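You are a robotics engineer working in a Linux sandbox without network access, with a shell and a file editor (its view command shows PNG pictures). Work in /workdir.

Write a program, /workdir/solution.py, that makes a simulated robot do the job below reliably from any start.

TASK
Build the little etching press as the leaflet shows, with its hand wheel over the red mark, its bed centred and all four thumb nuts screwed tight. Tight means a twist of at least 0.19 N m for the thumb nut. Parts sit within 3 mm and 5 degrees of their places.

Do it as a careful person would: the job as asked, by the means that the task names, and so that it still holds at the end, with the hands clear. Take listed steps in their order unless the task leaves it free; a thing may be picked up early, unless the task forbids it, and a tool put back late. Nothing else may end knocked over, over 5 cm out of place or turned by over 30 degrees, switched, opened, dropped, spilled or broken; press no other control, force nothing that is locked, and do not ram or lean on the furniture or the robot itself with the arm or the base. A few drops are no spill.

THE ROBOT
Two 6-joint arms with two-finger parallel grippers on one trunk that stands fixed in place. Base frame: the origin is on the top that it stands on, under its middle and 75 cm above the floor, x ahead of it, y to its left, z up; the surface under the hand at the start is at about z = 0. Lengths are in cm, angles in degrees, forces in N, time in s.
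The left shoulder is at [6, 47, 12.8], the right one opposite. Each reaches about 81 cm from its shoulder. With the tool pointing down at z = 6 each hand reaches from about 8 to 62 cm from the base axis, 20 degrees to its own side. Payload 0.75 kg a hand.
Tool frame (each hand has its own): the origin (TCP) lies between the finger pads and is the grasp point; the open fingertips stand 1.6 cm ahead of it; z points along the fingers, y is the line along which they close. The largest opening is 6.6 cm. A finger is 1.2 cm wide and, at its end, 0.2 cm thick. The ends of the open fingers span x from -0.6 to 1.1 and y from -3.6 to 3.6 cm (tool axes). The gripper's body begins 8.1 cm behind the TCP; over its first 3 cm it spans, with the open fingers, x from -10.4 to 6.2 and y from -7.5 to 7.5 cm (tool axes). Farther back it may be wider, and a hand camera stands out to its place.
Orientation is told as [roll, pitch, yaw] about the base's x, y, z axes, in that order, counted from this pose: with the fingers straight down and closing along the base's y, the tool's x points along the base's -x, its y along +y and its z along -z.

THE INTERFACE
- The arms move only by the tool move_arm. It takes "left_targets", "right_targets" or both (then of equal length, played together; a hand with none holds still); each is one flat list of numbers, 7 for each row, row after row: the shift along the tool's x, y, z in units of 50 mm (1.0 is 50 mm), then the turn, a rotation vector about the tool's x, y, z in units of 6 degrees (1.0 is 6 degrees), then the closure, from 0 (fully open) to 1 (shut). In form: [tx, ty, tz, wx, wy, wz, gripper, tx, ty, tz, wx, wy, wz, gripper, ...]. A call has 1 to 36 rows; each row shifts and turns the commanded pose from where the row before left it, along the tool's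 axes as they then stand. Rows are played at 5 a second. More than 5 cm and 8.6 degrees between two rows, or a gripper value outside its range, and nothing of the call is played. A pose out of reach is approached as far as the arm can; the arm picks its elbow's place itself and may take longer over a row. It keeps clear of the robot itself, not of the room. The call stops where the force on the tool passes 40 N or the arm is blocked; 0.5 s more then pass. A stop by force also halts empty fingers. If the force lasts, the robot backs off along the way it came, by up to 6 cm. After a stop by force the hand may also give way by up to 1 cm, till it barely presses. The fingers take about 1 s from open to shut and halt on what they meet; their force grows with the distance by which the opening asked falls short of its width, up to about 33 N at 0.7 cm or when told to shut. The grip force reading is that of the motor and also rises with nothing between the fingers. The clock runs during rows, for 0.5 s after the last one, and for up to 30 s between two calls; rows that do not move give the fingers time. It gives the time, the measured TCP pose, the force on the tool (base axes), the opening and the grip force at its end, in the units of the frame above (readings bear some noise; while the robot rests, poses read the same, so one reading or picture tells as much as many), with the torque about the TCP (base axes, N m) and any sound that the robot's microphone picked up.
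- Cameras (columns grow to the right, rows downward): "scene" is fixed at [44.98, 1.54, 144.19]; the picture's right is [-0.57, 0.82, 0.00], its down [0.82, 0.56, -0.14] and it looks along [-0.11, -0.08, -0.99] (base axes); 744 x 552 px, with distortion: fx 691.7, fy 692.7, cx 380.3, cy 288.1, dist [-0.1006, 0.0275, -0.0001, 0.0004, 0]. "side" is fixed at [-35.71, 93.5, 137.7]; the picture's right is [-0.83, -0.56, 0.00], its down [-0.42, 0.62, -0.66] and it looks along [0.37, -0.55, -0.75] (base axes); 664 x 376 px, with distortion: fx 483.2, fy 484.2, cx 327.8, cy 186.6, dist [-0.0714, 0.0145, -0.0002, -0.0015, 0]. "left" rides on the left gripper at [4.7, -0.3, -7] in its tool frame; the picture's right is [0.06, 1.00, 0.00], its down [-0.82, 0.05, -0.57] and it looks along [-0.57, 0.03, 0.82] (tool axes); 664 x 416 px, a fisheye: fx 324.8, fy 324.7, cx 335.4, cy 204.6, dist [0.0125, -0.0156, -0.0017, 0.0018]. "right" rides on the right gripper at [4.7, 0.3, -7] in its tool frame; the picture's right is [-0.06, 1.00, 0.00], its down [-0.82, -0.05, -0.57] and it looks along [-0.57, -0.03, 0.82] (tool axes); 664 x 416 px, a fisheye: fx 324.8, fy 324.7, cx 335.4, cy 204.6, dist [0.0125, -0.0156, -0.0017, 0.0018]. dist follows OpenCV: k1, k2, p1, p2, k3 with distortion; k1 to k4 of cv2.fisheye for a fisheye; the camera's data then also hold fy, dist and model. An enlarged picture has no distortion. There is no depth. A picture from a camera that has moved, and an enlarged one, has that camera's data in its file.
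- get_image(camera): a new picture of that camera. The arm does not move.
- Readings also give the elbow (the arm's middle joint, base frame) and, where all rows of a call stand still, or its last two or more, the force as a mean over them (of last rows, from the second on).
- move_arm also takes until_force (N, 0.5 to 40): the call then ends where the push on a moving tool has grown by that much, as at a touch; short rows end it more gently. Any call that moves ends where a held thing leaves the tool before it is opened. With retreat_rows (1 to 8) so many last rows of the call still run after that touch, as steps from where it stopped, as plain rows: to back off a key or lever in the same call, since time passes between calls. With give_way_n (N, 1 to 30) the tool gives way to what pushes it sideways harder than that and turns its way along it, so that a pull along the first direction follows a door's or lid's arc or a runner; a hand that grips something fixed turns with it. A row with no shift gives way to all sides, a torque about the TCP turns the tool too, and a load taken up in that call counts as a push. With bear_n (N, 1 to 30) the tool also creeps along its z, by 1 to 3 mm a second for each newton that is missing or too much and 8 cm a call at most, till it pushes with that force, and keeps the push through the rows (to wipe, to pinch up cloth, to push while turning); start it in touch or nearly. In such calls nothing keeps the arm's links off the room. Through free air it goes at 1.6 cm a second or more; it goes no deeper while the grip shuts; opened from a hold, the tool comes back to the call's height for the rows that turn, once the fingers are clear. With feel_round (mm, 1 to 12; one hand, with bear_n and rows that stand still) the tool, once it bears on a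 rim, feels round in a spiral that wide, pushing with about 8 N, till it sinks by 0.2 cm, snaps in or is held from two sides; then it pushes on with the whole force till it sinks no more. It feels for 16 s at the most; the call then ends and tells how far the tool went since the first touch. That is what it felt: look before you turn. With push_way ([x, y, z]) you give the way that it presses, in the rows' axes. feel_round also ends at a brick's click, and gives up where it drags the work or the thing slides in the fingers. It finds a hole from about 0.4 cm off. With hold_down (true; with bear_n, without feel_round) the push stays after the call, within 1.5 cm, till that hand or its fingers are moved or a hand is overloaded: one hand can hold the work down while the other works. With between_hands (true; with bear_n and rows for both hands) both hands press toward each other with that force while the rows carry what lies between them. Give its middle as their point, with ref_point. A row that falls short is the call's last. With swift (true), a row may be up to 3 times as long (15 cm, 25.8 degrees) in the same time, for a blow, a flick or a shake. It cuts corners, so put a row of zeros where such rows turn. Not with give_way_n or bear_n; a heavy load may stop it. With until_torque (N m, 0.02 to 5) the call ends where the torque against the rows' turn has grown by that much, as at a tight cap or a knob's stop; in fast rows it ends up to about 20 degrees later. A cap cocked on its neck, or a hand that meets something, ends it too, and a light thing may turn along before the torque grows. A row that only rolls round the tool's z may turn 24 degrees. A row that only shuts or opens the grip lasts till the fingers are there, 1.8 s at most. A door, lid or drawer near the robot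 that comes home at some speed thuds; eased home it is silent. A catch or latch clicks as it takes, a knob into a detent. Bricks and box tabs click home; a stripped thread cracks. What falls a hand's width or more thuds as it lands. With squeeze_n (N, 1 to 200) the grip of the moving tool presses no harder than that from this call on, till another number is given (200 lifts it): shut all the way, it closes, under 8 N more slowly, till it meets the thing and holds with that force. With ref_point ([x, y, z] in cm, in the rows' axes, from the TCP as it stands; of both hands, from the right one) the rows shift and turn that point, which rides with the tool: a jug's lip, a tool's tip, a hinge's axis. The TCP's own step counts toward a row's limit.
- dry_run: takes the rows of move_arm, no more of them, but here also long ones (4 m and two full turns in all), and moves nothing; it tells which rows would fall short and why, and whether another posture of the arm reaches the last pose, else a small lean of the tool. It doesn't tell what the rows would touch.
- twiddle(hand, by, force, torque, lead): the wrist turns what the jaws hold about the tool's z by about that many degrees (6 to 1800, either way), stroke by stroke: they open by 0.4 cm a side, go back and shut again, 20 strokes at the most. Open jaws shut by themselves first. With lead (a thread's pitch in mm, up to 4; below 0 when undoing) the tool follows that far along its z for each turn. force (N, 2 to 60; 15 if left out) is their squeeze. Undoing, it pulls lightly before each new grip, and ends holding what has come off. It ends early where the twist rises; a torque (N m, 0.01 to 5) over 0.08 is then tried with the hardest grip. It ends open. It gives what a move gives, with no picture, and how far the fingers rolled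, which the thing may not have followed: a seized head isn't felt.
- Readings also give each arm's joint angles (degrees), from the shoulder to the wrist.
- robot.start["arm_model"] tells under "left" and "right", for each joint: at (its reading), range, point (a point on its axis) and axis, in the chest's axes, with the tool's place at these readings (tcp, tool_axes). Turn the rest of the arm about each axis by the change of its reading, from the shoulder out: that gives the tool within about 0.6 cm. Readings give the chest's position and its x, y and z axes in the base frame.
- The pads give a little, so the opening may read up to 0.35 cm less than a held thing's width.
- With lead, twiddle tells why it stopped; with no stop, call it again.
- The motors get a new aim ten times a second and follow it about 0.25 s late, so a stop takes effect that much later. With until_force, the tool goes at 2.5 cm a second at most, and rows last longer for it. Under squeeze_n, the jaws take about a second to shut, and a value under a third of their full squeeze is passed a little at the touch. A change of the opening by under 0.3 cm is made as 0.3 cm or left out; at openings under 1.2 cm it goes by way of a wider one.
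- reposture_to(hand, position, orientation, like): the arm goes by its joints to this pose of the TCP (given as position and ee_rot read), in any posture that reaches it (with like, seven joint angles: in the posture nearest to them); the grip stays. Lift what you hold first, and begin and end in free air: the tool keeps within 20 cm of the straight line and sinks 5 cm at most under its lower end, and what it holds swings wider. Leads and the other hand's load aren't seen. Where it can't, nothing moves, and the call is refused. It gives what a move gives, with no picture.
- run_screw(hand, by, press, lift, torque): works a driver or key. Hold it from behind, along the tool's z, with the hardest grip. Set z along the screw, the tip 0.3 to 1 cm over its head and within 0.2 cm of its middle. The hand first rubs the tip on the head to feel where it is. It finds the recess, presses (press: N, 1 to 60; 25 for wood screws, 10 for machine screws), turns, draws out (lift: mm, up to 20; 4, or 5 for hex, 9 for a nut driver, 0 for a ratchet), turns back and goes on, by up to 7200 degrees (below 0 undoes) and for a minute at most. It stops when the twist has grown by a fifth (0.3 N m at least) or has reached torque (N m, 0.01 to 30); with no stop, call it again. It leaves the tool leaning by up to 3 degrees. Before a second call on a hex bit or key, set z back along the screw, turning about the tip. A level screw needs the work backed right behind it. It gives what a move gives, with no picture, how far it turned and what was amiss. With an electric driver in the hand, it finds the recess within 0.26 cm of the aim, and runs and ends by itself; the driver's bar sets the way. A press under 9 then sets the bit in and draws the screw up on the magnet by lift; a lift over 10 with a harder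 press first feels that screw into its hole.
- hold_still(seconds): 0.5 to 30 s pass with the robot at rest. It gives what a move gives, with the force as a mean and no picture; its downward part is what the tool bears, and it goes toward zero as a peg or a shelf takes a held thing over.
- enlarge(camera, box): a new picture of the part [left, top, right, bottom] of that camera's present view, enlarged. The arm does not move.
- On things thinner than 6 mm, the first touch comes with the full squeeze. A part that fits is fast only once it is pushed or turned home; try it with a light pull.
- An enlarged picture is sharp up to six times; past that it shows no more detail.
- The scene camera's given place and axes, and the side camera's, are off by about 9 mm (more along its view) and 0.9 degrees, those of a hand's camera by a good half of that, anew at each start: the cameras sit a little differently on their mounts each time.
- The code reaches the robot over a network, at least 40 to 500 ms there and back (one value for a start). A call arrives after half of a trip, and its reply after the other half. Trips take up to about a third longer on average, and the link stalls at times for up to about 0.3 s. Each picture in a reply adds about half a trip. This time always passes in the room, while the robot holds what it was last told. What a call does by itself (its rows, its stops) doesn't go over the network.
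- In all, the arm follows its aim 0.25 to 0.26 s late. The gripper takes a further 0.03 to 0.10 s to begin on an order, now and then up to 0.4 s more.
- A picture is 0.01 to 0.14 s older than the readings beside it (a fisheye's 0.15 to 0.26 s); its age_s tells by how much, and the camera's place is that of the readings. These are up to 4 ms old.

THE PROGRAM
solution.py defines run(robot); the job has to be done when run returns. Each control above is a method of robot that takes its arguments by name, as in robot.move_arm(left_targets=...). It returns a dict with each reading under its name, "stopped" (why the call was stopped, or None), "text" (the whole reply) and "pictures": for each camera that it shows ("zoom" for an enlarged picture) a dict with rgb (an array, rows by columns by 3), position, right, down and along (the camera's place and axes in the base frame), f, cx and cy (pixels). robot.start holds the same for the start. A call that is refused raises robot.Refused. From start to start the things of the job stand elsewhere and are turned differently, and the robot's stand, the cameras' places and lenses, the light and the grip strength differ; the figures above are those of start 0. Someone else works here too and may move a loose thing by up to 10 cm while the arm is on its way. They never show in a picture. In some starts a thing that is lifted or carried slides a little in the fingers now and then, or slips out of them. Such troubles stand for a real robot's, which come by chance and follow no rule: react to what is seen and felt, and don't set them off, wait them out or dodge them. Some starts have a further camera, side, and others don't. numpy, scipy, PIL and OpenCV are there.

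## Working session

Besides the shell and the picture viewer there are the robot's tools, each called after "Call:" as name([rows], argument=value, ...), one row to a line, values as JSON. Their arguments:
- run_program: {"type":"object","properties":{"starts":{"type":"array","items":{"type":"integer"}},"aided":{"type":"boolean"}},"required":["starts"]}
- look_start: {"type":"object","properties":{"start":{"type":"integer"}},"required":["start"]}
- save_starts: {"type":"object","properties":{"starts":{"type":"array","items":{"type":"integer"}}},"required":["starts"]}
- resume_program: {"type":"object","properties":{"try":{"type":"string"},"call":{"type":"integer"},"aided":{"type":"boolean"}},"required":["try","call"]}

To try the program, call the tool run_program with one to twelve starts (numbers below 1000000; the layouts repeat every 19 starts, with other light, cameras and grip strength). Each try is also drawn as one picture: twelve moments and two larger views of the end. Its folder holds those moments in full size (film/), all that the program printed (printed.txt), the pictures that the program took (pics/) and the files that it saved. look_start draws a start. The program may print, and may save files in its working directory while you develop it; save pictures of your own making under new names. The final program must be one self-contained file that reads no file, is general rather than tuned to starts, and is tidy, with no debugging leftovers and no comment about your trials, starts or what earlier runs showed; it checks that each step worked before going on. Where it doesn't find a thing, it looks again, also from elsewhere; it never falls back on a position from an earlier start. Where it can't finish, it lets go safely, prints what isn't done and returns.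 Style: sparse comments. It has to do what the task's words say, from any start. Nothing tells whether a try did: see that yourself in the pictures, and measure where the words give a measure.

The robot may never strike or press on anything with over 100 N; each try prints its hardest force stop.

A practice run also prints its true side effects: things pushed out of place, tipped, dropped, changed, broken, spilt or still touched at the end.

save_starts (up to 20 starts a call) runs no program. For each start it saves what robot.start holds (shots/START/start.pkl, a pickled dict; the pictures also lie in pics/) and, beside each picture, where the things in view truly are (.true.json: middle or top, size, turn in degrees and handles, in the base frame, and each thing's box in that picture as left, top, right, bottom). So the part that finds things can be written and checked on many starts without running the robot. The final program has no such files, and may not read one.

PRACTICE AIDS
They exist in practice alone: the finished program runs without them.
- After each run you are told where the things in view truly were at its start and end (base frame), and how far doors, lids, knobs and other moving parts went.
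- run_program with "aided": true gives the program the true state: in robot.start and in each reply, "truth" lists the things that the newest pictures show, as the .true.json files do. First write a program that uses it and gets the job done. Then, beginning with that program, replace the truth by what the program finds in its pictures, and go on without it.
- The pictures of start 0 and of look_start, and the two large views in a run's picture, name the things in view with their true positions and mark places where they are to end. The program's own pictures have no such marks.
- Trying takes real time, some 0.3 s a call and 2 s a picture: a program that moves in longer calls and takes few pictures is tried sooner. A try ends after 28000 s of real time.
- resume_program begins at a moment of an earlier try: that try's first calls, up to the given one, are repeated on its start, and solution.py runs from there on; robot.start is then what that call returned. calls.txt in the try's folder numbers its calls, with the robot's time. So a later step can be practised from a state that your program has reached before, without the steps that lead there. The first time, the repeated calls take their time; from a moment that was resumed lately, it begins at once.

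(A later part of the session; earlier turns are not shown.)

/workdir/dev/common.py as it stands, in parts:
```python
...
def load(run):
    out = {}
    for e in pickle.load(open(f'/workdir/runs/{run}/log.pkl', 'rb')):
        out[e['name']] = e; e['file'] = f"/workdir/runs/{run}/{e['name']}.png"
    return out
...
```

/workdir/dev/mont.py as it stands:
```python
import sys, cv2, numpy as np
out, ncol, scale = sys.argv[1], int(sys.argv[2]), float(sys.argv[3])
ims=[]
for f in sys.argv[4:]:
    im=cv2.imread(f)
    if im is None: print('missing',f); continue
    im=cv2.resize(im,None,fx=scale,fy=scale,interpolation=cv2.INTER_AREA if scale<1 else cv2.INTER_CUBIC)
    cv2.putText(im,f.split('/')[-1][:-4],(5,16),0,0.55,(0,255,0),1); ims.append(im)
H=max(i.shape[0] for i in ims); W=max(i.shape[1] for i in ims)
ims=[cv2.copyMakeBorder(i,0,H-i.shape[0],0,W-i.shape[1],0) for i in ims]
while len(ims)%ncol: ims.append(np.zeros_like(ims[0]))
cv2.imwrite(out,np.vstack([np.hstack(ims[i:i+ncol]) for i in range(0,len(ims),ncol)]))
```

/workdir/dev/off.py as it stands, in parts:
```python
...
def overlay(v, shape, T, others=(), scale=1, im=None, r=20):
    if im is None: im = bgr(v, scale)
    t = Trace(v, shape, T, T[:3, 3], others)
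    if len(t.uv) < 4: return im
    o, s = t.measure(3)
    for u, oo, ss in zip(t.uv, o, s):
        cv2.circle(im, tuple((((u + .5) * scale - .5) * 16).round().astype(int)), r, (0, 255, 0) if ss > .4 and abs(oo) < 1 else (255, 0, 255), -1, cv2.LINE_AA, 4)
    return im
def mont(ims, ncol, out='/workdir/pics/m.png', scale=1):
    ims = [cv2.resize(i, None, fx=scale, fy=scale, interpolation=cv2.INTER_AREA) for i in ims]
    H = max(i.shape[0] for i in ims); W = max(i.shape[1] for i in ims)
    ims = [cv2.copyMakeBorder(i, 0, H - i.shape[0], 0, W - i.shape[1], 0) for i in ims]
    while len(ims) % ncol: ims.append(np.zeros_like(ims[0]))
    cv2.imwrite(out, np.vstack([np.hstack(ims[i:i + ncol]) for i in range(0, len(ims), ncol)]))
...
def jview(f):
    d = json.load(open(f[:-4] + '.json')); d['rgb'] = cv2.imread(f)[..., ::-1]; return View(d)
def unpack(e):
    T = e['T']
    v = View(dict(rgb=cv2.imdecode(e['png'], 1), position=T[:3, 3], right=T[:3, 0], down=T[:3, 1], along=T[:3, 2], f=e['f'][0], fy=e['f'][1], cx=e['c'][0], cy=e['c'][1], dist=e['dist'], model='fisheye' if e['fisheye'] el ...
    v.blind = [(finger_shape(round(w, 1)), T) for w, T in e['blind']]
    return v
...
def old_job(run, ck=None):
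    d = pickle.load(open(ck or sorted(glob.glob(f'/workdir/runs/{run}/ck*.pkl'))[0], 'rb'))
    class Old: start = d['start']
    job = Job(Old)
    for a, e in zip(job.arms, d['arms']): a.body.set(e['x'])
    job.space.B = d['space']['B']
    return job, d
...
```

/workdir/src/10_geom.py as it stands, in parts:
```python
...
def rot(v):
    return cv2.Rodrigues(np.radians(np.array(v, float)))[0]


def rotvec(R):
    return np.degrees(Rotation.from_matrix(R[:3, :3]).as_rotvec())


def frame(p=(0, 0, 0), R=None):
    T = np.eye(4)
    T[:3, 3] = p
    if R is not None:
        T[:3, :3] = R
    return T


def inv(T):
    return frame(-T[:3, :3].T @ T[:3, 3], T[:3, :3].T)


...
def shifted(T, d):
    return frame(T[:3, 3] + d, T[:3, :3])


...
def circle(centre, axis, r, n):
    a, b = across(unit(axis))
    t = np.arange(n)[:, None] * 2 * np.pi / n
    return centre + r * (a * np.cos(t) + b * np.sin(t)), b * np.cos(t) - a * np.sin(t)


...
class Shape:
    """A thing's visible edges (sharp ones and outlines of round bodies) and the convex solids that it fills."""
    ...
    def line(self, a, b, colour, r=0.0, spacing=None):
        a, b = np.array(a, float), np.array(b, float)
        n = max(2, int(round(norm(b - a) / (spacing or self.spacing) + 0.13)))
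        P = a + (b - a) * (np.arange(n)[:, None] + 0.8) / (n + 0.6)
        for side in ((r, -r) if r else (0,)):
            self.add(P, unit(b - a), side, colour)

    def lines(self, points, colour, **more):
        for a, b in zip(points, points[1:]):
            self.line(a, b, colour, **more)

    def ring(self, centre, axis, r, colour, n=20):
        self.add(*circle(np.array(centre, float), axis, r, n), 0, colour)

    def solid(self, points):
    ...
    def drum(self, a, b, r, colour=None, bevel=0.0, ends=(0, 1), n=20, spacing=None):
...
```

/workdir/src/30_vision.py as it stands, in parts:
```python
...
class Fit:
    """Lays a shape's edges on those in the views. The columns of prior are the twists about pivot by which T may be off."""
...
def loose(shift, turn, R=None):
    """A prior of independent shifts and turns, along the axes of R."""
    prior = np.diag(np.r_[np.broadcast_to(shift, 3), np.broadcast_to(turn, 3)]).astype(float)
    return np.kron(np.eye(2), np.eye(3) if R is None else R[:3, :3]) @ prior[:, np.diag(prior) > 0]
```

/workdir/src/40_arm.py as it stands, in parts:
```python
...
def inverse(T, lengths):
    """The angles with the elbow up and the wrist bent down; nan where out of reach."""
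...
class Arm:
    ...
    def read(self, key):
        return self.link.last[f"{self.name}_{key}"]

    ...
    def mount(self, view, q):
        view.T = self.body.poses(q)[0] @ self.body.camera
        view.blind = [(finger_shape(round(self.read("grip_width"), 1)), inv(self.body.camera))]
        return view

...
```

```bash
cd /workdir && cat dev/trace.py dev/off.py dev/det2.py dev/p_screw.py dev/build.py dev/survey_only.py dev/onlynut.py; ls runs
```

```text
import pickle, time, traceback
np.set_printoptions(precision=2, suppress=True, linewidth=220)
class Dev: job = None; depth = 0; fits = []; n = 0; f = None; pics = 0
def log(*a):
    if Dev.f is None: Dev.f = open('log.txt', 'w')
    print(f"{Dev.job.link.last['clock'] if Dev.job else 0:6.0f} c{Dev.n}", ' ' * Dev.depth, *a, file=Dev.f, flush=True)
def pose_s(T): return f"{T[:3, 3]} yaw{heading(T[:3, 0]):.0f} tilt{angle(T[:3, 2], Z):.1f}"
_fit = Fit.__init__
def fit_init(self, *a, **k): _fit(self, *a, **k); Dev.fits.append(self)
Fit.__init__ = fit_init
import resource
_call = Link.call
def call(self, control, **k):
    r = _call(self, control, **k); Dev.n += 1
    if r.get('stopped') or any('out of reach' in key for key in r): log('STOP', control, r['text'][:400].replace('\n', ' | '))
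    for key in r:
        if 'sound' in key or 'heard' in key: log('SOUND', r[key])
    return r
Link.call = call
def draw(v, fits):
    im = np.ascontiguousarray(v.rgb[..., ::-1]).copy()
    for f in fits:
        t = Trace(v, f.shape, f.T, f.T[:3, 3], f.others)
        if len(t.uv) > 3:
            for u, o, s in zip(t.uv, *t.measure(3)): cv2.circle(im, tuple((u * 16).round().astype(int)), 20, (0, 255, 0) if s > .4 and abs(o) < 1 else (255, 0, 255), -1, cv2.LINE_AA, 4)
    return im
def pack(v): return dict(png=cv2.imencode('.png', v.rgb)[1], T=v.T, f=v.f, c=v.c, dist=v.dist, fisheye=v.fisheye, blind=[(s.hull[:, 1].__abs__().min() * 2, T) for s, T in v.blind])
def kind_of(shape): return [k.name for k in KINDS + (BASE,) if k.shape is shape][0]
def report(tag, fits):
    best = {}
    for f in fits:
        if f.shape not in best or f.score > best[f.shape].score: best[f.shape] = f
    for s, f in best.items(): log(f'  fit {kind_of(s)} {f.score:.2f} n{f.count} d{gap(f.T, f.start)} all', *[f'{g.score:.2f}' for g in fits if g.shape is s][:14])
    views = max((f.views for f in fits), key=len, default=[])
    if views:
        name = f'v{Dev.n:04d}_{tag}'
        cv2.imwrite(name + '.jpg', np.vstack([draw(v, best.values()) for v in views[:2]]))
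        pickle.dump(dict(views=[pack(v) for v in views], fits=[dict(kind=kind_of(f.shape), T=f.T, start=f.start, score=f.score, others=[(kind_of(s), T) for s, T in f.others if any(k.shape is s for k in KINDS + (BASE,))]) for f in best.values()]), open(name + '.pkl', 'wb'))
def wrap(cls, name, before=None, after=None, fits=False):
    inner = getattr(cls, name)
    def outer(self, *a, **k):
        if before: log(name, before(self, *a, **k))
        n = len(Dev.fits); Dev.depth += 1
        try: r = inner(self, *a, **k)
        except Exception as e: log(name, 'RAISED', repr(e)); raise
        finally: Dev.depth -= 1
        if fits: report(name, Dev.fits[n:]); del Dev.fits[n:]
        if after: log(name, '->', after(self, r, *a, **k))
        return r
    setattr(cls, name, outer)
def mv(m): return f"{m.arm.name} ({m.pose[0, 3]:.1f},{m.pose[1, 3]:.1f},{m.pose[2, 3]:.1f}) l{angle(m.hover[:3, 2], -Z):.0f} e{m.arm.body.joints(m.hover)[0, 2]:.0f} r{m.rise:.2f} o{m.opening}"
_job = Job.__init__
def job_init(self, robot):
    Dev.start = dict(robot.start, pictures={k: dict(v, rgb=np.zeros_like(v['rgb'])[:, :, :1].astype(np.uint8).copy()) for k, v in robot.start['pictures'].items() if k in ('left', 'right')})
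    _job(self, robot); Dev.job = self
Job.__init__ = job_init
def save(job):
    sp = job.space; Dev.fits.clear()
    d = dict(last={k: v for k, v in job.link.last.items() if k != 'pictures'}, start=Dev.start, n=Dev.n,
        arms=[dict(x=a.body.x, sightings=a.body.sightings, **{k: getattr(a, k) for k in ('closure', 'order', 'aim', 'way', 'bias')}) for a in job.arms],
        out=[a in job.out for a in job.arms], space={k: getattr(sp, k) for k in ('B', 'outer', 'far')}, table=np.packbits(sp.table), heights=np.round(sp.heights * 10).astype(np.uint8),
        things=[(t.kind.name, t.T, t.seated) for t in sp.things], cradles=[([k.name for k in CRADLES if CRADLES[k] is s][0], T) for s, T in sp.cradles],
        seats=[sp.things.index(s.thing) if s.thing else None for s in job.seats],
        load=job.load and (job.arms.index(job.load.arm), job.load.thing.kind.name, job.load.grasp, job.load.width))
    pickle.dump(d, open(f'ck{Dev.n:04d}.pkl', 'wb'))
def restore(robot, file):
    d = pickle.load(open(file, 'rb')); K = {k.name: k for k in KINDS}
    class Old: start = d['start']
    job = Job(Old); sp = job.space; Dev.start = d['start']; Dev.n = d['n']
    job.link.robot = robot; job.link.last.update(d['last']); job.link.last.update({k: v for k, v in robot.start.items() if k != 'pictures'})
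    for a, e in zip(job.arms, d['arms']): a.body.set(e.pop('x')); a.body.sightings = e.pop('sightings'); a.__dict__.update(e)
    job.out = {a for a, o in zip(job.arms, d['out']) if o}; sp.__dict__.update(d['space'])
    sp.table = np.unpackbits(d['table']).reshape(Chart.SIZE) > 0; sp.heights = d['heights'] / 10
    for name, T, seated in d['things']: sp.things.append(Thing(K[name], T)); sp.things[-1].seated = seated
    sp.cradles = [(CRADLES[K[n]], T) for n, T in d['cradles']]
    for s, i in zip(job.seats, d['seats']): s.thing = None if i is None else sp.things[i]
    if d['load']: i, name, g, w = d['load']; job.load = Load(job.arms[i], Thing(K[name], frame()), g, w)
    return job
wrap(Job, 'fill', lambda s, seat: (save(s), f'======== {seat.kind.name} {seat.T[:3, 3]} cpu{time.process_time():.0f} MB{resource.getrusage(0).ru_maxrss >> 10}')[1])
wrap(Job, 'calibrate', None, lambda s, r, arm, settled: f'{arm.name} {len(r)} views x {arm.body.x} B {pose_s(s.space.B)}')
wrap(Job, 'spot_base', None, lambda s, r, v: (Dev.fits.clear(), r and f'{r.score:.2f} n{r.count}')[1])
wrap(Job, 'survey', None, lambda s, r, *a, **k: len(r))
wrap(Job, 'search', lambda s, kind, near=None: f'SEARCH {kind.name} {near}')
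wrap(Job, 'back_off', lambda s, arm: f'BACK {arm.name}')
wrap(Job, 'go')
wrap(Job, 'refind', None, lambda s, r, arm, t: pose_s(t.T), True)
wrap(Job, 'inspect', None, lambda s, r: f'{r is not None} held {inv(s.load.grasp)[:3, 3]} w{s.load.arm.read("grip_width")}', True)
wrap(Job, 'base_seen', None, lambda s, r, v: gap(r @ s.space.B @ frame(10 * Z), s.space.B @ frame(10 * Z)), True)
wrap(Job, 'check_seat', None, lambda s, r, arm, t, seat: f'{"SEATED" if t.seated else "NOT SEATED"} {(inv(s.space.B) @ t.T)[:3, 3] - seat.T[:3, 3]}', True)
wrap(Job, 'pick', lambda s, m: mv(m), lambda s, r, m: f'{"ok" if s.load else "MISSED"} w{m.arm.read("grip_width")}')
wrap(Job, 'put_down', lambda s, m: mv(m))
wrap(Job, 'insert', lambda s, m, e: mv(m), lambda s, r, m, e: 'in' if r else 'BLOCKED')
wrap(Arm, 'glide', None, lambda s, r, T, *a, **k: f'z{T[2, 3]:.2f} miss {gap(T, s.pose)} F{np.array(s.read("wrist_force"))}')
wrap(Plan, '__init__', None, lambda s, r, *a: f'plan {s.cost:.1f} ' + ' | '.join(mv(m) for m in s.moves))
_find = Chart.find
def find(self, kind, count, area, heights, known, hints=()):
    n = len(Dev.fits); r = _find(self, kind, count, area, heights, known, hints)
    if not hints:
        rest = max([f.score for f in Dev.fits[n:] if all(norm(f.T[:2, 3] - g.T[:2, 3]) > 2 for g in r)] + [0])
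        log('find', kind.name, f'next {rest:.2f}', *[f'| {f.score:.2f} {pose_s(f.T)}' for f in r]); del Dev.fits[n:]
        im = self.rgb[..., ::-1].astype(np.uint8).copy(); im[~area] //= 3
        for m, c in ((heights > 0, (255, 0, 0)), (self.apart(list(known) + [(kind.shape, f.T) for f in r]) == 0, (0, 0, 255))): cv2.drawContours(im, cv2.findContours(m.astype(np.uint8), cv2.RETR_LIST, cv2.CHAIN_APPROX_NONE)[0], -1, c, 1)
        cv2.imwrite(f'chart{Dev.n:04d}.jpg', im[::-1, ::-1])
    return r
Chart.find = find
_run = run
RESUME = None
def resumed(robot):
    job = restore(robot, RESUME)
    try:
        for seat in job.seats:
            if not seat.thing: job.fill(seat)
    except (Unfinished, Stopped) as e: log('UNFINISHED', e); print('UNFINISHED', e)
    job.finish()
def run(robot):
    try: (resumed if RESUME else _run)(robot)
    except Exception: log(traceback.format_exc()); print('CRASH', traceback.format_exc()[-600:])
    log('END', time.process_time())
import pickle, sys, time, glob
for f in sorted(glob.glob('/workdir/src/*.py')): exec(compile(open(f).read(), f, 'exec'))
np.set_printoptions(precision=2, suppress=True, linewidth=200)
def mkview(e, file):
    T = e['T']
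    v = View(dict(rgb=cv2.imread(file)[..., ::-1], position=T[:3, 3], right=T[:3, 0], down=T[:3, 1], along=T[:3, 2], f=e['f'][0], fy=e['f'][1], cx=e['c'][0], cy=e['c'][1], dist=e['dist'], model='fisheye' if e['fisheye'] else None))
    if e.get('mount') is not None: v.blind = [(finger_shape(e.get('w', OPEN)), inv(e['mount']))]
    return v
def load8(run):
    D = pickle.load(open(f'/workdir/runs/{run}/log.pkl', 'rb'))
    return D, {e['name']: (e, mkview(e, f"/workdir/runs/{run}/{e['name']}.png")) for e in D['log'] if 'T' in e}
def bgr(v, scale=1): return cv2.resize(np.ascontiguousarray(v.rgb[..., ::-1]), None, fx=scale, fy=scale, interpolation=cv2.INTER_CUBIC)
def overlay(v, shape, T, others=(), scale=1, im=None, r=20):
    if im is None: im = bgr(v, scale)
    t = Trace(v, shape, T, T[:3, 3], others)
    if len(t.uv) < 4: return im
    o, s = t.measure(3)
    for u, oo, ss in zip(t.uv, o, s):
        cv2.circle(im, tuple((((u + .5) * scale - .5) * 16).round().astype(int)), r, (0, 255, 0) if ss > .4 and abs(oo) < 1 else (255, 0, 255), -1, cv2.LINE_AA, 4)
    return im
def mont(ims, ncol, out='/workdir/pics/m.png', scale=1):
    ims = [cv2.resize(i, None, fx=scale, fy=scale, interpolation=cv2.INTER_AREA) for i in ims]
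    H = max(i.shape[0] for i in ims); W = max(i.shape[1] for i in ims)
    ims = [cv2.copyMakeBorder(i, 0, H - i.shape[0], 0, W - i.shape[1], 0) for i in ims]
    while len(ims) % ncol: ims.append(np.zeros_like(ims[0]))
    cv2.imwrite(out, np.vstack([np.hstack(ims[i:i + ncol]) for i in range(0, len(ims), ncol)]))
import json, os, re
def jview(f):
    d = json.load(open(f[:-4] + '.json')); d['rgb'] = cv2.imread(f)[..., ::-1]; return View(d)
def unpack(e):
    T = e['T']
    v = View(dict(rgb=cv2.imdecode(e['png'], 1), position=T[:3, 3], right=T[:3, 0], down=T[:3, 1], along=T[:3, 2], f=e['f'][0], fy=e['f'][1], cx=e['c'][0], cy=e['c'][1], dist=e['dist'], model='fisheye' if e['fisheye'] else None))
    v.blind = [(finger_shape(round(w, 1)), T) for w, T in e['blind']]
    return v
NAMES = {'bearing block': BLOCK, 'lower press roller': LOWER, 'thin bed roller': THIN, 'spacer sleeve': SLEEVE, 'press bed': BED, 'top press roller': TOP, 'bridge bar': BAR, 'thumb nut': NUT}
def layout(s):
    out = []
    for f in glob.glob(f'/workdir/shots/{s % 19}/**/*.true.json', recursive=True):
        d = json.load(open(f)); d = d if isinstance(d, list) else d.get('things', d)
        for t in d:
            if t['name'] in NAMES and all(norm(np.subtract(t['centre'], u['centre'])) > .5 for u in out): out.append(t)
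    return out
def old_job(run, ck=None):
    d = pickle.load(open(ck or sorted(glob.glob(f'/workdir/runs/{run}/ck*.pkl'))[0], 'rb'))
    class Old: start = d['start']
    job = Job(Old)
    for a, e in zip(job.arms, d['arms']): a.body.set(e['x'])
    job.space.B = d['space']['B']
    return job, d
def survey_of(run):
    job, d = old_job(run); s = int(run.split('start')[1])
    n = sum('get_image' in l for l in open(f'/workdir/runs/{run}/calls.txt').readlines()[:d['n']])
    views = []
    for f in [f for f in sorted(glob.glob(f'/workdir/runs/{run}/pics/*.png')) if '/000_' not in f][:n]:
        v = jview(f); arm = job.arms['right' in f]
        v.q = inverse(shifted(v.T @ inv(arm.body.stated), -arm.shoulder), arm.lengths)[0]
        views.append(arm.mount(v, v.q))
    truth = layout(s); low = [t for t in truth if t['name'].startswith('lower')][0]['centre']
    M = job.space.B @ inv(frame((round(low[0] - 32.85) + 27.85, low[1] - 18.5, 2)))
    return job, views, [(NAMES[t['name']], apply(M, t['centre']), t.get('tilt', 0)) for t in truth]
SURVEYS = ['011_start0', '011_start3', '011_start13', '011_start17'] + [f'014_start{s}' for s in (20, 25, 27, 28, 30, 34)]
exec(open('/workdir/dev/off.py').read())
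from multiprocessing import Pool
def one(run):
    job, views, truth = survey_of(run); sp = job.space; t0 = time.process_time(); out = []
    chart = Chart(views); sp.table, sp.heights = chart.ground(sp.B)
    F0 = Chart.find; got = {}
    def find(self, kind, count, *a, **k): r = F0(self, kind, count, *a, **k); got[kind] = r, getattr(self, 'rejected', []); return r
    Chart.find = find
    job.stock(chart)
    Chart.find = F0
    for kind in KINDS:
        fits, rej = got[kind]; s = ''
        want = [t for t in truth if t[0] is kind]
        for f in fits:
            c = apply(f.T, (kind.shape.hull.min(0) + kind.shape.hull.max(0)) / 2)
            d, t = min(((norm(c - t[1]), t) for t in want), key=lambda x: x[0])
            tilt = angle(f.T[:3, 2], Z); tilt = min(tilt, 180 - tilt) if kind in (SLEEVE, BAR, BED) else tilt
            bad = d > 0.6 and not (kind is NUT and d > 2 or kind is SLEEVE and len(want) < 4 and d > 2) or kind not in CRADLES and d < 2 and abs(tilt - t[2]) > 15
            s += f' {f.score:.2f}' + (f'!{d:.1f}@{c.round(0)}t{tilt:.0f}' if bad else '')
        out.append(f'{kind.name[:3]}{s}' + ' MISS' * (kind.count - len(fits)) + (f'({max(rej):.2f})' if rej else ''))
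    im = chart.rgb[..., ::-1].astype(np.uint8).copy(); im[~sp.table] //= 3
    for m, c in ((sp.heights > 0, (255, 0, 0)), (chart.apart(sp.placed()) == 0, (0, 0, 255))): cv2.drawContours(im, cv2.findContours(m.astype(np.uint8), cv2.RETR_LIST, cv2.CHAIN_APPROX_NONE)[0], -1, c, 1)
    cv2.imwrite(f'/workdir/pics/det_{run}.png', im[::-1, ::-1])
    return f'{run} {time.process_time() - t0:.0f}s ' + ' | '.join(out)
with Pool(2) as p:
    for line in p.imap(one, sys.argv[1:] or SURVEYS): print(line, flush=True)
def screw(self, move, error):
    arm, seat = move.arm, move.stop.seat
    def st(tag, r=None):
        L = inv(self.space.B) @ arm.pose @ inv(move.tool)
        log(tag, 'nut', L[:3, 3] - seat.T[:3, 3], f'tilt {angle(arm.pose[:3, 2], -Z):.1f} j6 {arm.q[5]:.0f} w {arm.read("grip_width")} F', arm.read('wrist_force'), arm.read('ft_torque'), r['text'][:300].replace('\n', ' | ') if r else '')
    arm.trim(); arm.glide(error @ move.above(seat.entry - 0.5), 0.3); st('down')
    cv2.imwrite(f's{Dev.n:04d}.png', arm.study(apply(self.load.pose, NUT.shape.hull))[1].rgb[..., ::-1])
    for i in range(5):
        r = arm.link.call('twiddle', hand=arm.name, by=720 if i == 0 else 1800, force=15, torque=0.25, lead=1.25); st('twiddle', r)
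        log(r['text'][-500:])
        cv2.imwrite(f's{Dev.n:04d}.png', arm.study(apply(self.load.pose, NUT.shape.hull))[1].rgb[..., ::-1])
    raise Unfinished('probe')
Job.screw = screw
wrap(Job, 'screw', lambda s, m, e: save(s))
import glob, sys
files = sorted(glob.glob('/workdir/src/*.py'))
extra = sys.argv[1:]
if extra and extra[0].startswith('--upto='):
    n = extra.pop(0)[7:]; files = [f for f in files if f.split('/')[-1][:2] <= n]
open('/workdir/solution.py', 'w').write('\n'.join(open(f).read().rstrip('\n') + '\n' for f in files + extra))
compile(open('/workdir/solution.py').read(), 'solution.py', 'exec')
def run(robot):
    job = Job(robot); job.explore(); save(job)
_leaflet = leaflet
def leaflet(): return _leaflet()[-4:]
002_start6
003_start8
004_start8
005_start14
005_start6
005_start8
006_start17
007_start14
007_start3
007_start6
007_start8
008_start17
008_start3
009_start14
009_start8
010_start0
010_start3
011_start0
011_start13
011_start17
011_start3
012_start13
013_start13
014_start20
014_start25
014_start27
014_start28
014_start30
014_start34
```

```bash
cd /workdir && tail -60 runs/011_start3/log.txt | cut -c1-420; tail -30 runs/011_start3/calls.txt | cut -c1-200; ls runs/011_start3 | tail -30
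```

```text
hardest press of base, trunk or arm so far: 42 N
stops so far: 1
fingers rolled: 850.0
strokes: 6
  1320 c756     STOP twiddle clock: 1319.9 | left_position: [34.02, 40.6, 24.83] | left_ee_rot: [-2.3, -0.5, 1.6] | left_wrist_force: [-0.2, -1.3, -0.9] | left_mean force: [0.05, 0.02, 0.01] | left_ft_torque: [-0.01, 0.02, -0.04] | left_grip_width: 6.59 | left_gripper_force: 0.0 | left_joint angles: [11.4, -14.2, 0.0, 101.4, 2.1, 91.8, 13.0] | left_elbow: [4.38, 47.31, 43.3] | right_position: [30.25, -7.02, 11.44] | 
  1320 c756     twiddle nut [ 0.07 -0.66 -0.85] tilt 8.4 j6 -20 w 2.66 F [-0.9, -3.7, 0.8] [-0.2, -0.08, -0.16] clock: 1319.9 | left_position: [34.02, 40.6, 24.83] | left_ee_rot: [-2.3, -0.5, 1.6] | left_wrist_force: [-0.2, -1.3, -0.9] | left_mean force: [0.05, 0.02, 0.01] | left_ft_torque: [-0.01, 0.02, -0.04] | left_grip_width: 6.59 | left_gripper_force: 0.0 | left_joint angles: [11.4, -14.2, 0.0, 101.4, 2.1, 91.8,
  1320 c756     .8, 79.3]
right_wrist_force: [-0.9, -3.7, 0.8]
right_mean force: [-1.22, -4.89, 2.94]
right_ft_torque: [-0.2, -0.08, -0.16]
right_grip_width: 2.66
right_gripper_force: 13.1
right_joint angles: [58.9, 29.6, 0.0, 69.5, -0.3, 89.1, -20.3]
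right_elbow: [16.29, -29.9, 36.0]
chest position: [-0.01, 0.01, 12.78]
chest axes: [[1.0, 0.0, 0.0], [0.0, 1.0, 0.0], [0.0, 0.0, 1.0]]
hardest press of base, trunk or arm so far: 42 N
stops so far: 1
fingers rolled: 0.0
strokes: 0
stopped: the grip shut on nothing
  1322 c759     STOP twiddle clock: 1322.5 | left_position: [34.02, 40.6, 24.83] | left_ee_rot: [-2.3, -0.5, 1.6] | left_wrist_force: [0.3, -0.3, 0.0] | left_mean force: [0.3, -0.03, -0.1] | left_ft_torque: [-0.01, 0.0, -0.02] | left_grip_width: 6.59 | left_gripper_force: 0.0 | left_joint angles: [11.4, -14.2, 0.0, 101.4, 2.1, 91.8, 13.0] | left_elbow: [4.38, 47.31, 43.3] | right_position: [30.18, -7.01, 11.47] | rig
  1322 c759     twiddle nut [ 0.   -0.65 -0.82] tilt 8.4 j6 -20 w 2.52 F [-1.6, -5.6, 0.0] [-0.1, -0.09, -0.11] clock: 1322.5 | left_position: [34.02, 40.6, 24.83] | left_ee_rot: [-2.3, -0.5, 1.6] | left_wrist_force: [0.3, -0.3, 0.0] | left_mean force: [0.3, -0.03, -0.1] | left_ft_torque: [-0.01, 0.0, -0.02] | left_grip_width: 6.59 | left_gripper_force: 0.0 | left_joint angles: [11.4, -14.2, 0.0, 101.4, 2.1, 91.8, 13
  1322 c759     ight_wrist_force: [-1.6, -5.6, 0.0]
right_mean force: [-2.39, -5.51, 1.59]
right_ft_torque: [-0.1, -0.09, -0.11]
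right_grip_width: 2.52
right_gripper_force: 15.9
right_joint angles: [59.0, 29.6, 0.0, 69.5, -0.3, 89.2, -20.1]
right_elbow: [16.29, -29.9, 36.0]
chest position: [-0.01, 0.01, 12.78]
chest axes: [[1.0, 0.0, 0.0], [0.0, 1.0, 0.0], [0.0, 0.0, 1.0]]
hardest press of base, trunk or arm so far: 42 N
stops so far: 1
fingers rolled: 0.0
strokes: 0
stopped: the jaws are shut, and hold nothing
  1370 c762     STOP twiddle clock: 1370.1 | left_position: [34.02, 40.6, 24.84] | left_ee_rot: [-2.3, -0.5, 1.5] | left_wrist_force: [0.5, -0.6, 0.4] | left_mean force: [0.0, 0.02, -0.06] | left_ft_torque: [0.0, 0.01, 0.0] | left_grip_width: 6.59 | left_gripper_force: 0.0 | left_joint angles: [11.4, -14.2, 0.0, 101.4, 2.1, 91.8, 12.9] | left_elbow: [4.38, 47.31, 43.3] | right_position: [29.8, -6.33, 10.61] | right_e
  1370 c762     twiddle nut [-0.29 -0.01 -1.67] tilt 7.9 j6 63 w 6.59 F [0.3, 0.4, 0.5] [-0.01, 0.06, 0.01] clock: 1370.1 | left_position: [34.02, 40.6, 24.84] | left_ee_rot: [-2.3, -0.5, 1.5] | left_wrist_force: [0.5, -0.6, 0.4] | left_mean force: [0.0, 0.02, -0.06] | left_ft_torque: [0.0, 0.01, 0.0] | left_grip_width: 6.59 | left_gripper_force: 0.0 | left_joint angles: [11.4, -14.2, 0.0, 101.4, 2.1, 91.8, 12.9] | l
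  1370 c762     force: [0.3, 0.4, 0.5]
right_mean force: [0.04, -0.1, 0.09]
right_ft_torque: [-0.01, 0.06, 0.01]
right_grip_width: 6.59
right_gripper_force: 0.1
right_joint angles: [59.5, 30.1, 0.0, 70.2, 0.5, 87.1, 62.5]
right_elbow: [16.29, -29.62, 35.81]
chest position: [-0.01, 0.01, 12.78]
chest axes: [[1.0, 0.0, 0.0], [0.0, 1.0, 0.0], [0.0, 0.0, 1.0]]
hardest press of base, trunk or arm so far: 42 N
stops so far: 1
fingers rolled: 92.0
strokes: 2
stopped: the twist at the wrist rose to the torque asked for
  1370 c764     screw RAISED Unfinished('probe')
  1370 c764    insert RAISED Unfinished('probe')
  1370 c764   fill RAISED Unfinished('probe')
  1376 c766   STOP move_arm clock: 1376.0 | left_position: [34.2, 40.57, 25.08] | left_ee_rot: [-2.4, -1.1, 1.5] | left_wrist_force: [-2.1, 0.6, -1.7] | left_ft_torque: [-0.02, -0.04, -0.03] | left_grip_width: 6.59 | left_gripper_force: 0.1 | left_joint angles: [11.4, -14.2, 0.0, 100.9, 2.1, 91.7, 12.9] | left_elbow: [4.49, 47.3, 43.28] | right_position: [31.58, -8.2, 10.78] | right_ee_rot: [8.9, 1.9, 136.6] | right_
  1376 c766   go RAISED Stopped('stopped in row 18 (right hand): the held thing left the tool; the commanded pose is now the measured one')
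  1376 c766  back_off BACK right
  1378 c768  END 119.113623578
739 1173.5 s move_arm
740 1175.3 s move_arm
741 1183.0 s move_arm
742 1183.1 s get_image
743 1183.3 s enlarge
744 1184.4 s move_arm
745 1185.2 s move_arm
746 1186.1 s move_arm
747 1187.6 s move_arm
748 1187.7 s get_image
749 1187.9 s enlarge
750 1228.8 s twiddle
751 1229.0 s get_image
752 1229.1 s enlarge
753 1290.1 s twiddle
754 1290.2 s get_image
755 1290.4 s enlarge
756 1319.9 s twiddle
757 1320.1 s get_image
758 1320.2 s enlarge
759 1322.5 s twiddle
760 1322.6 s get_image
761 1322.8 s enlarge
762 1370.1 s twiddle
763 1370.3 s get_image
764 1370.5 s enlarge
765 1371.4 s move_arm
766 1376.0 s move_arm
767 1376.8 s reposture_to
768 1378.4 s move_arm
v0667_refind.jpg
v0667_refind.pkl
v0675_inspect.jpg
v0675_inspect.pkl
v0684_refind.jpg
v0684_refind.pkl
v0694_base_seen.jpg
v0694_base_seen.pkl
v0694_inspect.jpg
v0694_inspect.pkl
v0706_base_seen.jpg
v0706_base_seen.pkl
v0706_check_seat.jpg
v0706_check_seat.pkl
v0711_refind.jpg
v0711_refind.pkl
v0721_base_seen.jpg
v0721_base_seen.pkl
v0721_inspect.jpg
v0721_inspect.pkl
v0730_base_seen.jpg
v0730_base_seen.pkl
v0730_check_seat.jpg
v0730_check_seat.pkl
v0735_refind.jpg
v0735_refind.pkl
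v0743_base_seen.jpg
v0743_base_seen.pkl
v0743_inspect.jpg
v0743_inspect.pkl
```

```bash
cd /workdir && grep -n "twiddle nut\|down nut\|fingers rolled\|strokes\|^stopped" runs/011_start3/log.txt | cut -c1-170; grep -n "c7[34]" runs/011_start3/log.txt | cut -c1-220 | head -40; ls runs/011_start3/s*.png; python3 dev/mont.py pics/m.png 3 0.6 runs/011_start3/s07*.png
```

```text
735:  1188 c747     down nut [0.16 0.05 1.57] tilt 6.4 j6 -153 w 2.2 F [0.1, 1.3, 1.0] [-0.02, 0.02, 0.07] 
736:  1229 c750     twiddle nut [-0.03  0.05  0.93] tilt 7.6 j6 26 w 3.56 F [-0.9, -3.1, -0.4] [0.0, 0.05, 0.0] clock: 1228.8 | left_position: [34.04, 40.58, 24.79] | lef
750:fingers rolled: 720.0
751:strokes: 5
752:  1290 c753     twiddle nut [ 0.03 -0.02 -0.11] tilt 7.2 j6 153 w 5.54 F [0.7, 1.1, 1.3] [0.0, 0.02, 0.04] clock: 1290.1 | left_position: [34.03, 40.6, 24.83] | left_
766:fingers rolled: 850.0
767:strokes: 6
769:  1320 c756     twiddle nut [ 0.07 -0.66 -0.85] tilt 8.4 j6 -20 w 2.66 F [-0.9, -3.7, 0.8] [-0.2, -0.08, -0.16] clock: 1319.9 | left_position: [34.02, 40.6, 24.83] | 
782:fingers rolled: 0.0
783:strokes: 0
784:stopped: the grip shut on nothing
786:  1322 c759     twiddle nut [ 0.   -0.65 -0.82] tilt 8.4 j6 -20 w 2.52 F [-1.6, -5.6, 0.0] [-0.1, -0.09, -0.11] clock: 1322.5 | left_position: [34.02, 40.6, 24.83] | 
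798:fingers rolled: 0.0
799:strokes: 0
800:stopped: the jaws are shut, and hold nothing
802:  1370 c762     twiddle nut [-0.29 -0.01 -1.67] tilt 7.9 j6 63 w 6.59 F [0.3, 0.4, 0.5] [-0.01, 0.06, 0.01] clock: 1370.1 | left_position: [34.02, 40.6, 24.84] | left
814:fingers rolled: 92.0
815:strokes: 2
816:stopped: the twist at the wrist rose to the torque asked for
33:   142 c74     fit bearing block 0.65 n360 d[ 0.73 -1.4  -0.05 -0.94  1.72  2.6 ] all 0.65 0.63 0.65 0.65 0.44 0.45 0.35 0.32 0.34 0.32 0.63 0.64 0.64
34:   142 c74   refind -> [29.8  25.19  2.29] yaw123 tilt0.0
35:   142 c74   __init__ -> plan 5.7 left (29.8,25.2,2.3) l0 e105 r0.00 o3.4 | left (14.0,0.0,1.5) l0 e67 r0.00 o2.7 | right (14.0,0.0,1.5) l0 e69 r0.00 o2.7 | right (32.2,-5.8,3.5) l0 e54 r0.10 o2.7
36:   142 c74   pick left (29.8,25.2,2.3) l0 e105 r0.00 o3.4
709:  1161 c730      fit base 0.60 n272 d[ 0.07  0.07  0.03  0.03 -0.07  0.07] all 0.60
710:  1161 c730    base_seen -> [ 0.06  0.07  0.03  0.03 -0.07  0.07]
711:  1161 c730     fit bridge bar 0.81 n214 d[ 0.06 -0.06  0.01  0.07  0.61  0.45] all 0.81
712:  1161 c730   check_seat -> SEATED [ 0.06 -0.06  0.01]
713:  1161 c730  fill ======== thumb nut [-3.   -5.    9.25] cpu118 MB388
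714:  1161 c730   __init__ -> plan 1.7 right (27.4,-44.8,0.9) l0 e129 r0.00 o4.0 | right (29.2,-5.8,11.2) l0 e60 r0.35 o3.2
715:  1168 c735     fit thumb nut 0.64 n154 d[-0.    0.04  0.21 -1.8  -0.89 -0.01] all 0.64 0.33 0.64 0.29 0.21 0.33 0.53
716:  1168 c735   refind -> [ 27.44 -44.76   1.06] yaw0 tilt2.0
717:  1168 c735   __init__ -> plan 1.3 right (27.4,-44.8,1.1) l2 e129 r0.00 o4.0 | right (29.2,-5.8,11.2) l0 e60 r0.35 o3.2
718:  1168 c735   pick right (27.4,-44.8,1.1) l2 e129 r0.00 o4.0
719:  1171 c737    glide -> z4.13 miss [ 0.09  0.06  0.09 -0.01 -0.44  0.2 ] F[ 0.8 -1.   0.3]
720:  1172 c738    glide -> z2.11 miss [-0.12  0.04 -0.03  0.24  0.1  -0.09] F[1.1 0.  1.5]
721:  1175 c740    glide -> z7.61 miss [ 0.12 -0.01  0.06  0.03 -0.27 -0.35] F[-0.1  0.  -2.9]
722:  1175 c740   pick -> ok w2.23
723:  1175 c740   __init__ -> plan 1.3 right (29.2,-5.8,11.2) l0 e60 r0.35 o3.2
724:  1183 c743     fit thumb nut 0.61 n114 d[-0.06 -0.06 -0.18  3.43 -5.37  0.03] all 0.61
725:  1183 c743   inspect -> True held [-0.07  0.02  1.13] w2.2
726:  1183 c743     fit base 0.38 n115 d[ 0.03 -0.04  0.01 -0.09 -0.02 -0.02] all 0.38
727:  1183 c743   base_seen -> [ 0.03 -0.03  0.01 -0.09 -0.02 -0.02]
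728:  1183 c743   __init__ -> plan 1.0 right (29.2,-5.8,11.2) l6 e52 r0.35 o3.2
729:  1183 c743   insert right (29.2,-5.8,11.2) l6 e52 r0.35 o3.2
730:  1184 c744    glide -> z14.72 miss [ 0.14  0.05 -0.06  0.16  0.41 -0.12] F[-1.7 -4.2 -1.6]
731:  1185 c745    glide -> z14.72 miss [ 0.13 -0.06 -0.03  0.11 -0.08 -0.22] F[-1.9 -3.6 -1.5]
732:  1186 c746    glide -> z14.72 miss [-0.03 -0.05  0.   -0.12 -0.1  -0.19] F[3.5 4.8 1. ]
733:  1186 c746    screw None
734:  1188 c747     glide -> z13.87 miss [-0.14 -0.07 -0.07 -0.07  0.03  0.37] F[0.1 1.3 1. ]
735:  1188 c747     down nut [0.16 0.05 1.57] tilt 6.4 j6 -153 w 2.2 F [0.1, 1.3, 1.0] [-0.02, 0.02, 0.07] 
runs/011_start3/s0747.png
runs/011_start3/s0750.png
runs/011_start3/s0753.png
runs/011_start3/s0756.png
runs/011_start3/s0759.png
runs/011_start3/s0762.png
```

View /workdir/pics/m.png

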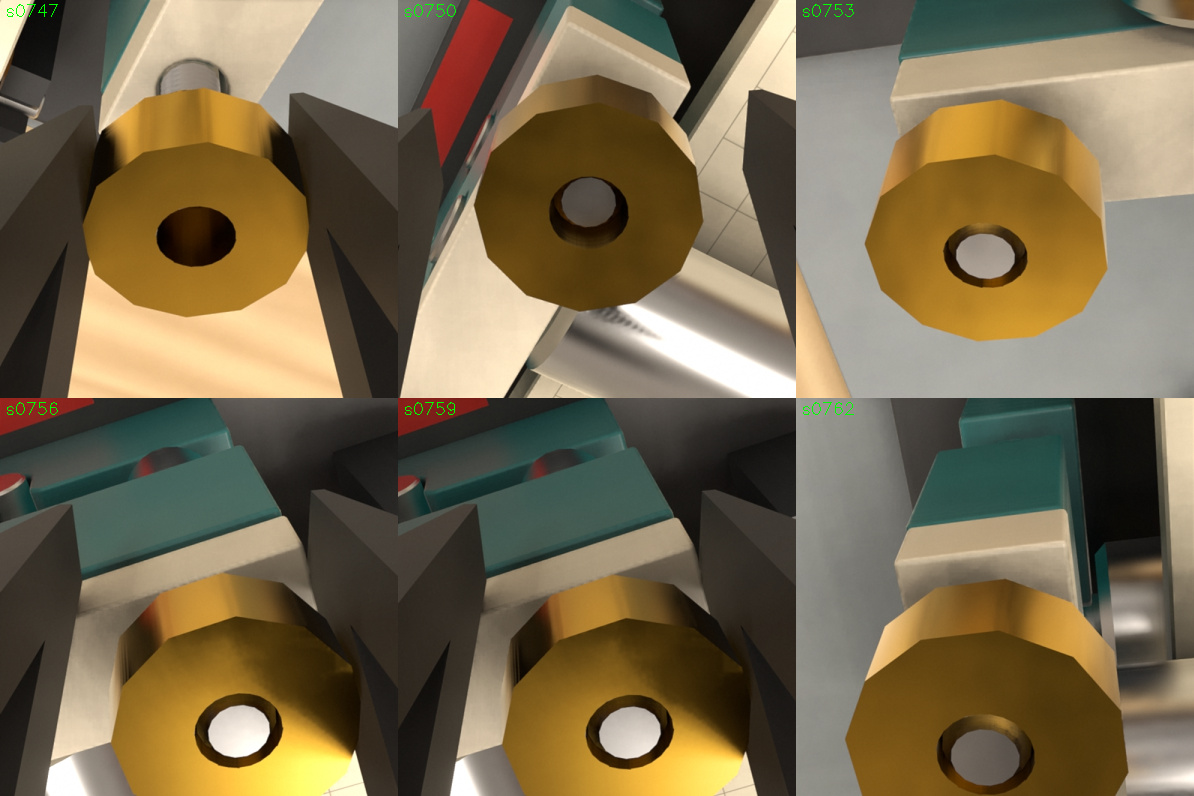

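```bash
cd /workdir && cat > dev/nut1.py <<'EOF'
exec(open('/workdir/dev/off.py').read())
def nut(R, lo, hole, neck=0.8):
    s = Shape(0.1)
    P = circle(O, Z, R, 12)[0]
    s.solid(np.r_[P + lo * Z, P + .85 * Z]); s.drum(-.85 * Z, lo * Z, neck, 'gold', ends=(0,))
    for z in (lo, .85): s.lines(list(np.r_[P, P[:1]] + z * Z), 'gold')
    for p in P: s.line(p + lo * Z, p + .85 * Z, 'gold')
    for z in (-.85, .85): s.ring(z * Z, Z, hole, 'gold')
    return s
d = pickle.load(open('/workdir/runs/011_start3/v0735_refind.pkl', 'rb'))
views = [unpack(e) for e in d['views']]; T = d['fits'][0]['T']
T0 = frame((*T[:2, 3], .85))
for R in (1.19, 1.22, 1.25):
  for lo, hole in ((-.15, .42), (-.15, .44), (-.15, .46), (-.05, .44), (-.25, .44)):
    s = nut(R, lo, hole)
    f = max((Fit(views, s, T0 @ frame(R=rot(Z * a)), loose((.2, .2, .2), (.3, .3, 5))) for a in (0, 10, 20)), key=lambda f: f.score)
    print(R, lo, hole, f'{f.score:.2f}', f.T[:3, 3])
s = nut(1.25, -.15, .44)
f = max((Fit(views, s, T0 @ frame(R=rot(Z * a)), loose((.2, .2, .2), (.3, .3, 5))) for a in (0, 10, 20)), key=lambda f: f.score)
ims = [overlay(views[1], s, f.T)]
job, dd = old_job('011_start3', '/workdir/runs/011_start3/ck0746.pkl'); arm = job.arms[1]
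fs = sorted(glob.glob('/workdir/runs/011_start3/pics/*zoom.png'))[-6:]
for file in fs:
    v = jview(file); q = inverse(shifted(v.T @ inv(arm.body.stated), -arm.shoulder), arm.lengths)[0]; arm.mount(v, q); v.blind = []
    T0 = job.space.B @ frame((-3, -5, 9.25))
    f = max((Fit([v], s, T0 @ frame(z * Z, rot(Z * a)), loose((.15, .15, .3), (1, 1, 5))) for a in (0, 10, 20) for z in (0, .7, 1.4)), key=lambda f: f.score)
    print(file[-16:], f'{f.score:.2f}', (inv(T0) @ f.T)[:3, 3], rotvec(inv(T0) @ f.T))
    ims.append(overlay(v, s, f.T, r=30))
mont(ims[:3] + ims[-1:], 4, scale=.5)
EOF
python3 dev/nut1.py
```

```text
1.19 -0.15 0.42 0.51 [ 27.25 -44.73   1.51]
1.19 -0.15 0.44 0.48 [ 27.25 -44.73   1.5 ]
1.19 -0.15 0.46 0.47 [ 27.25 -44.73   1.51]
1.19 -0.05 0.44 0.47 [ 27.24 -44.73   1.52]
1.19 -0.25 0.44 0.44 [ 27.25 -44.73   1.51]
1.22 -0.15 0.42 0.54 [ 27.37 -44.73   1.21]
1.22 -0.15 0.44 0.50 [ 27.37 -44.73   1.21]
1.22 -0.15 0.46 0.48 [ 27.37 -44.73   1.21]
1.22 -0.05 0.44 0.47 [ 27.36 -44.73   1.21]
1.22 -0.25 0.44 0.46 [ 27.37 -44.73   1.21]
1.25 -0.15 0.42 0.55 [ 27.48 -44.74   0.91]
1.25 -0.15 0.44 0.54 [ 27.49 -44.74   0.91]
1.25 -0.15 0.46 0.51 [ 27.48 -44.74   0.91]
1.25 -0.05 0.44 0.50 [ 27.49 -44.74   0.91]
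1.25 -0.25 0.44 0.50 [ 27.49 -44.74   0.9 ]
ics/805_zoom.png 0.47 [0.32 0.06 1.36] [-0.03 -0.75 22.01]
ics/809_zoom.png 0.46 [0.05 0.02 0.57] [ 0.11 -0.05 -6.28]
ics/812_zoom.png 0.50 [0.22 0.17 0.21] [-0.06 -0.21 16.31]
ics/816_zoom.png 0.36 [ 0.09 -0.07  0.28] [-0.07  0.12 15.99]
ics/819_zoom.png 0.35 [ 0.03 -0.05  0.28] [-0.23  0.08 15.81]
ics/822_zoom.png 0.47 [0.07 0.12 0.24] [-0.04  0.02 16.29]
```

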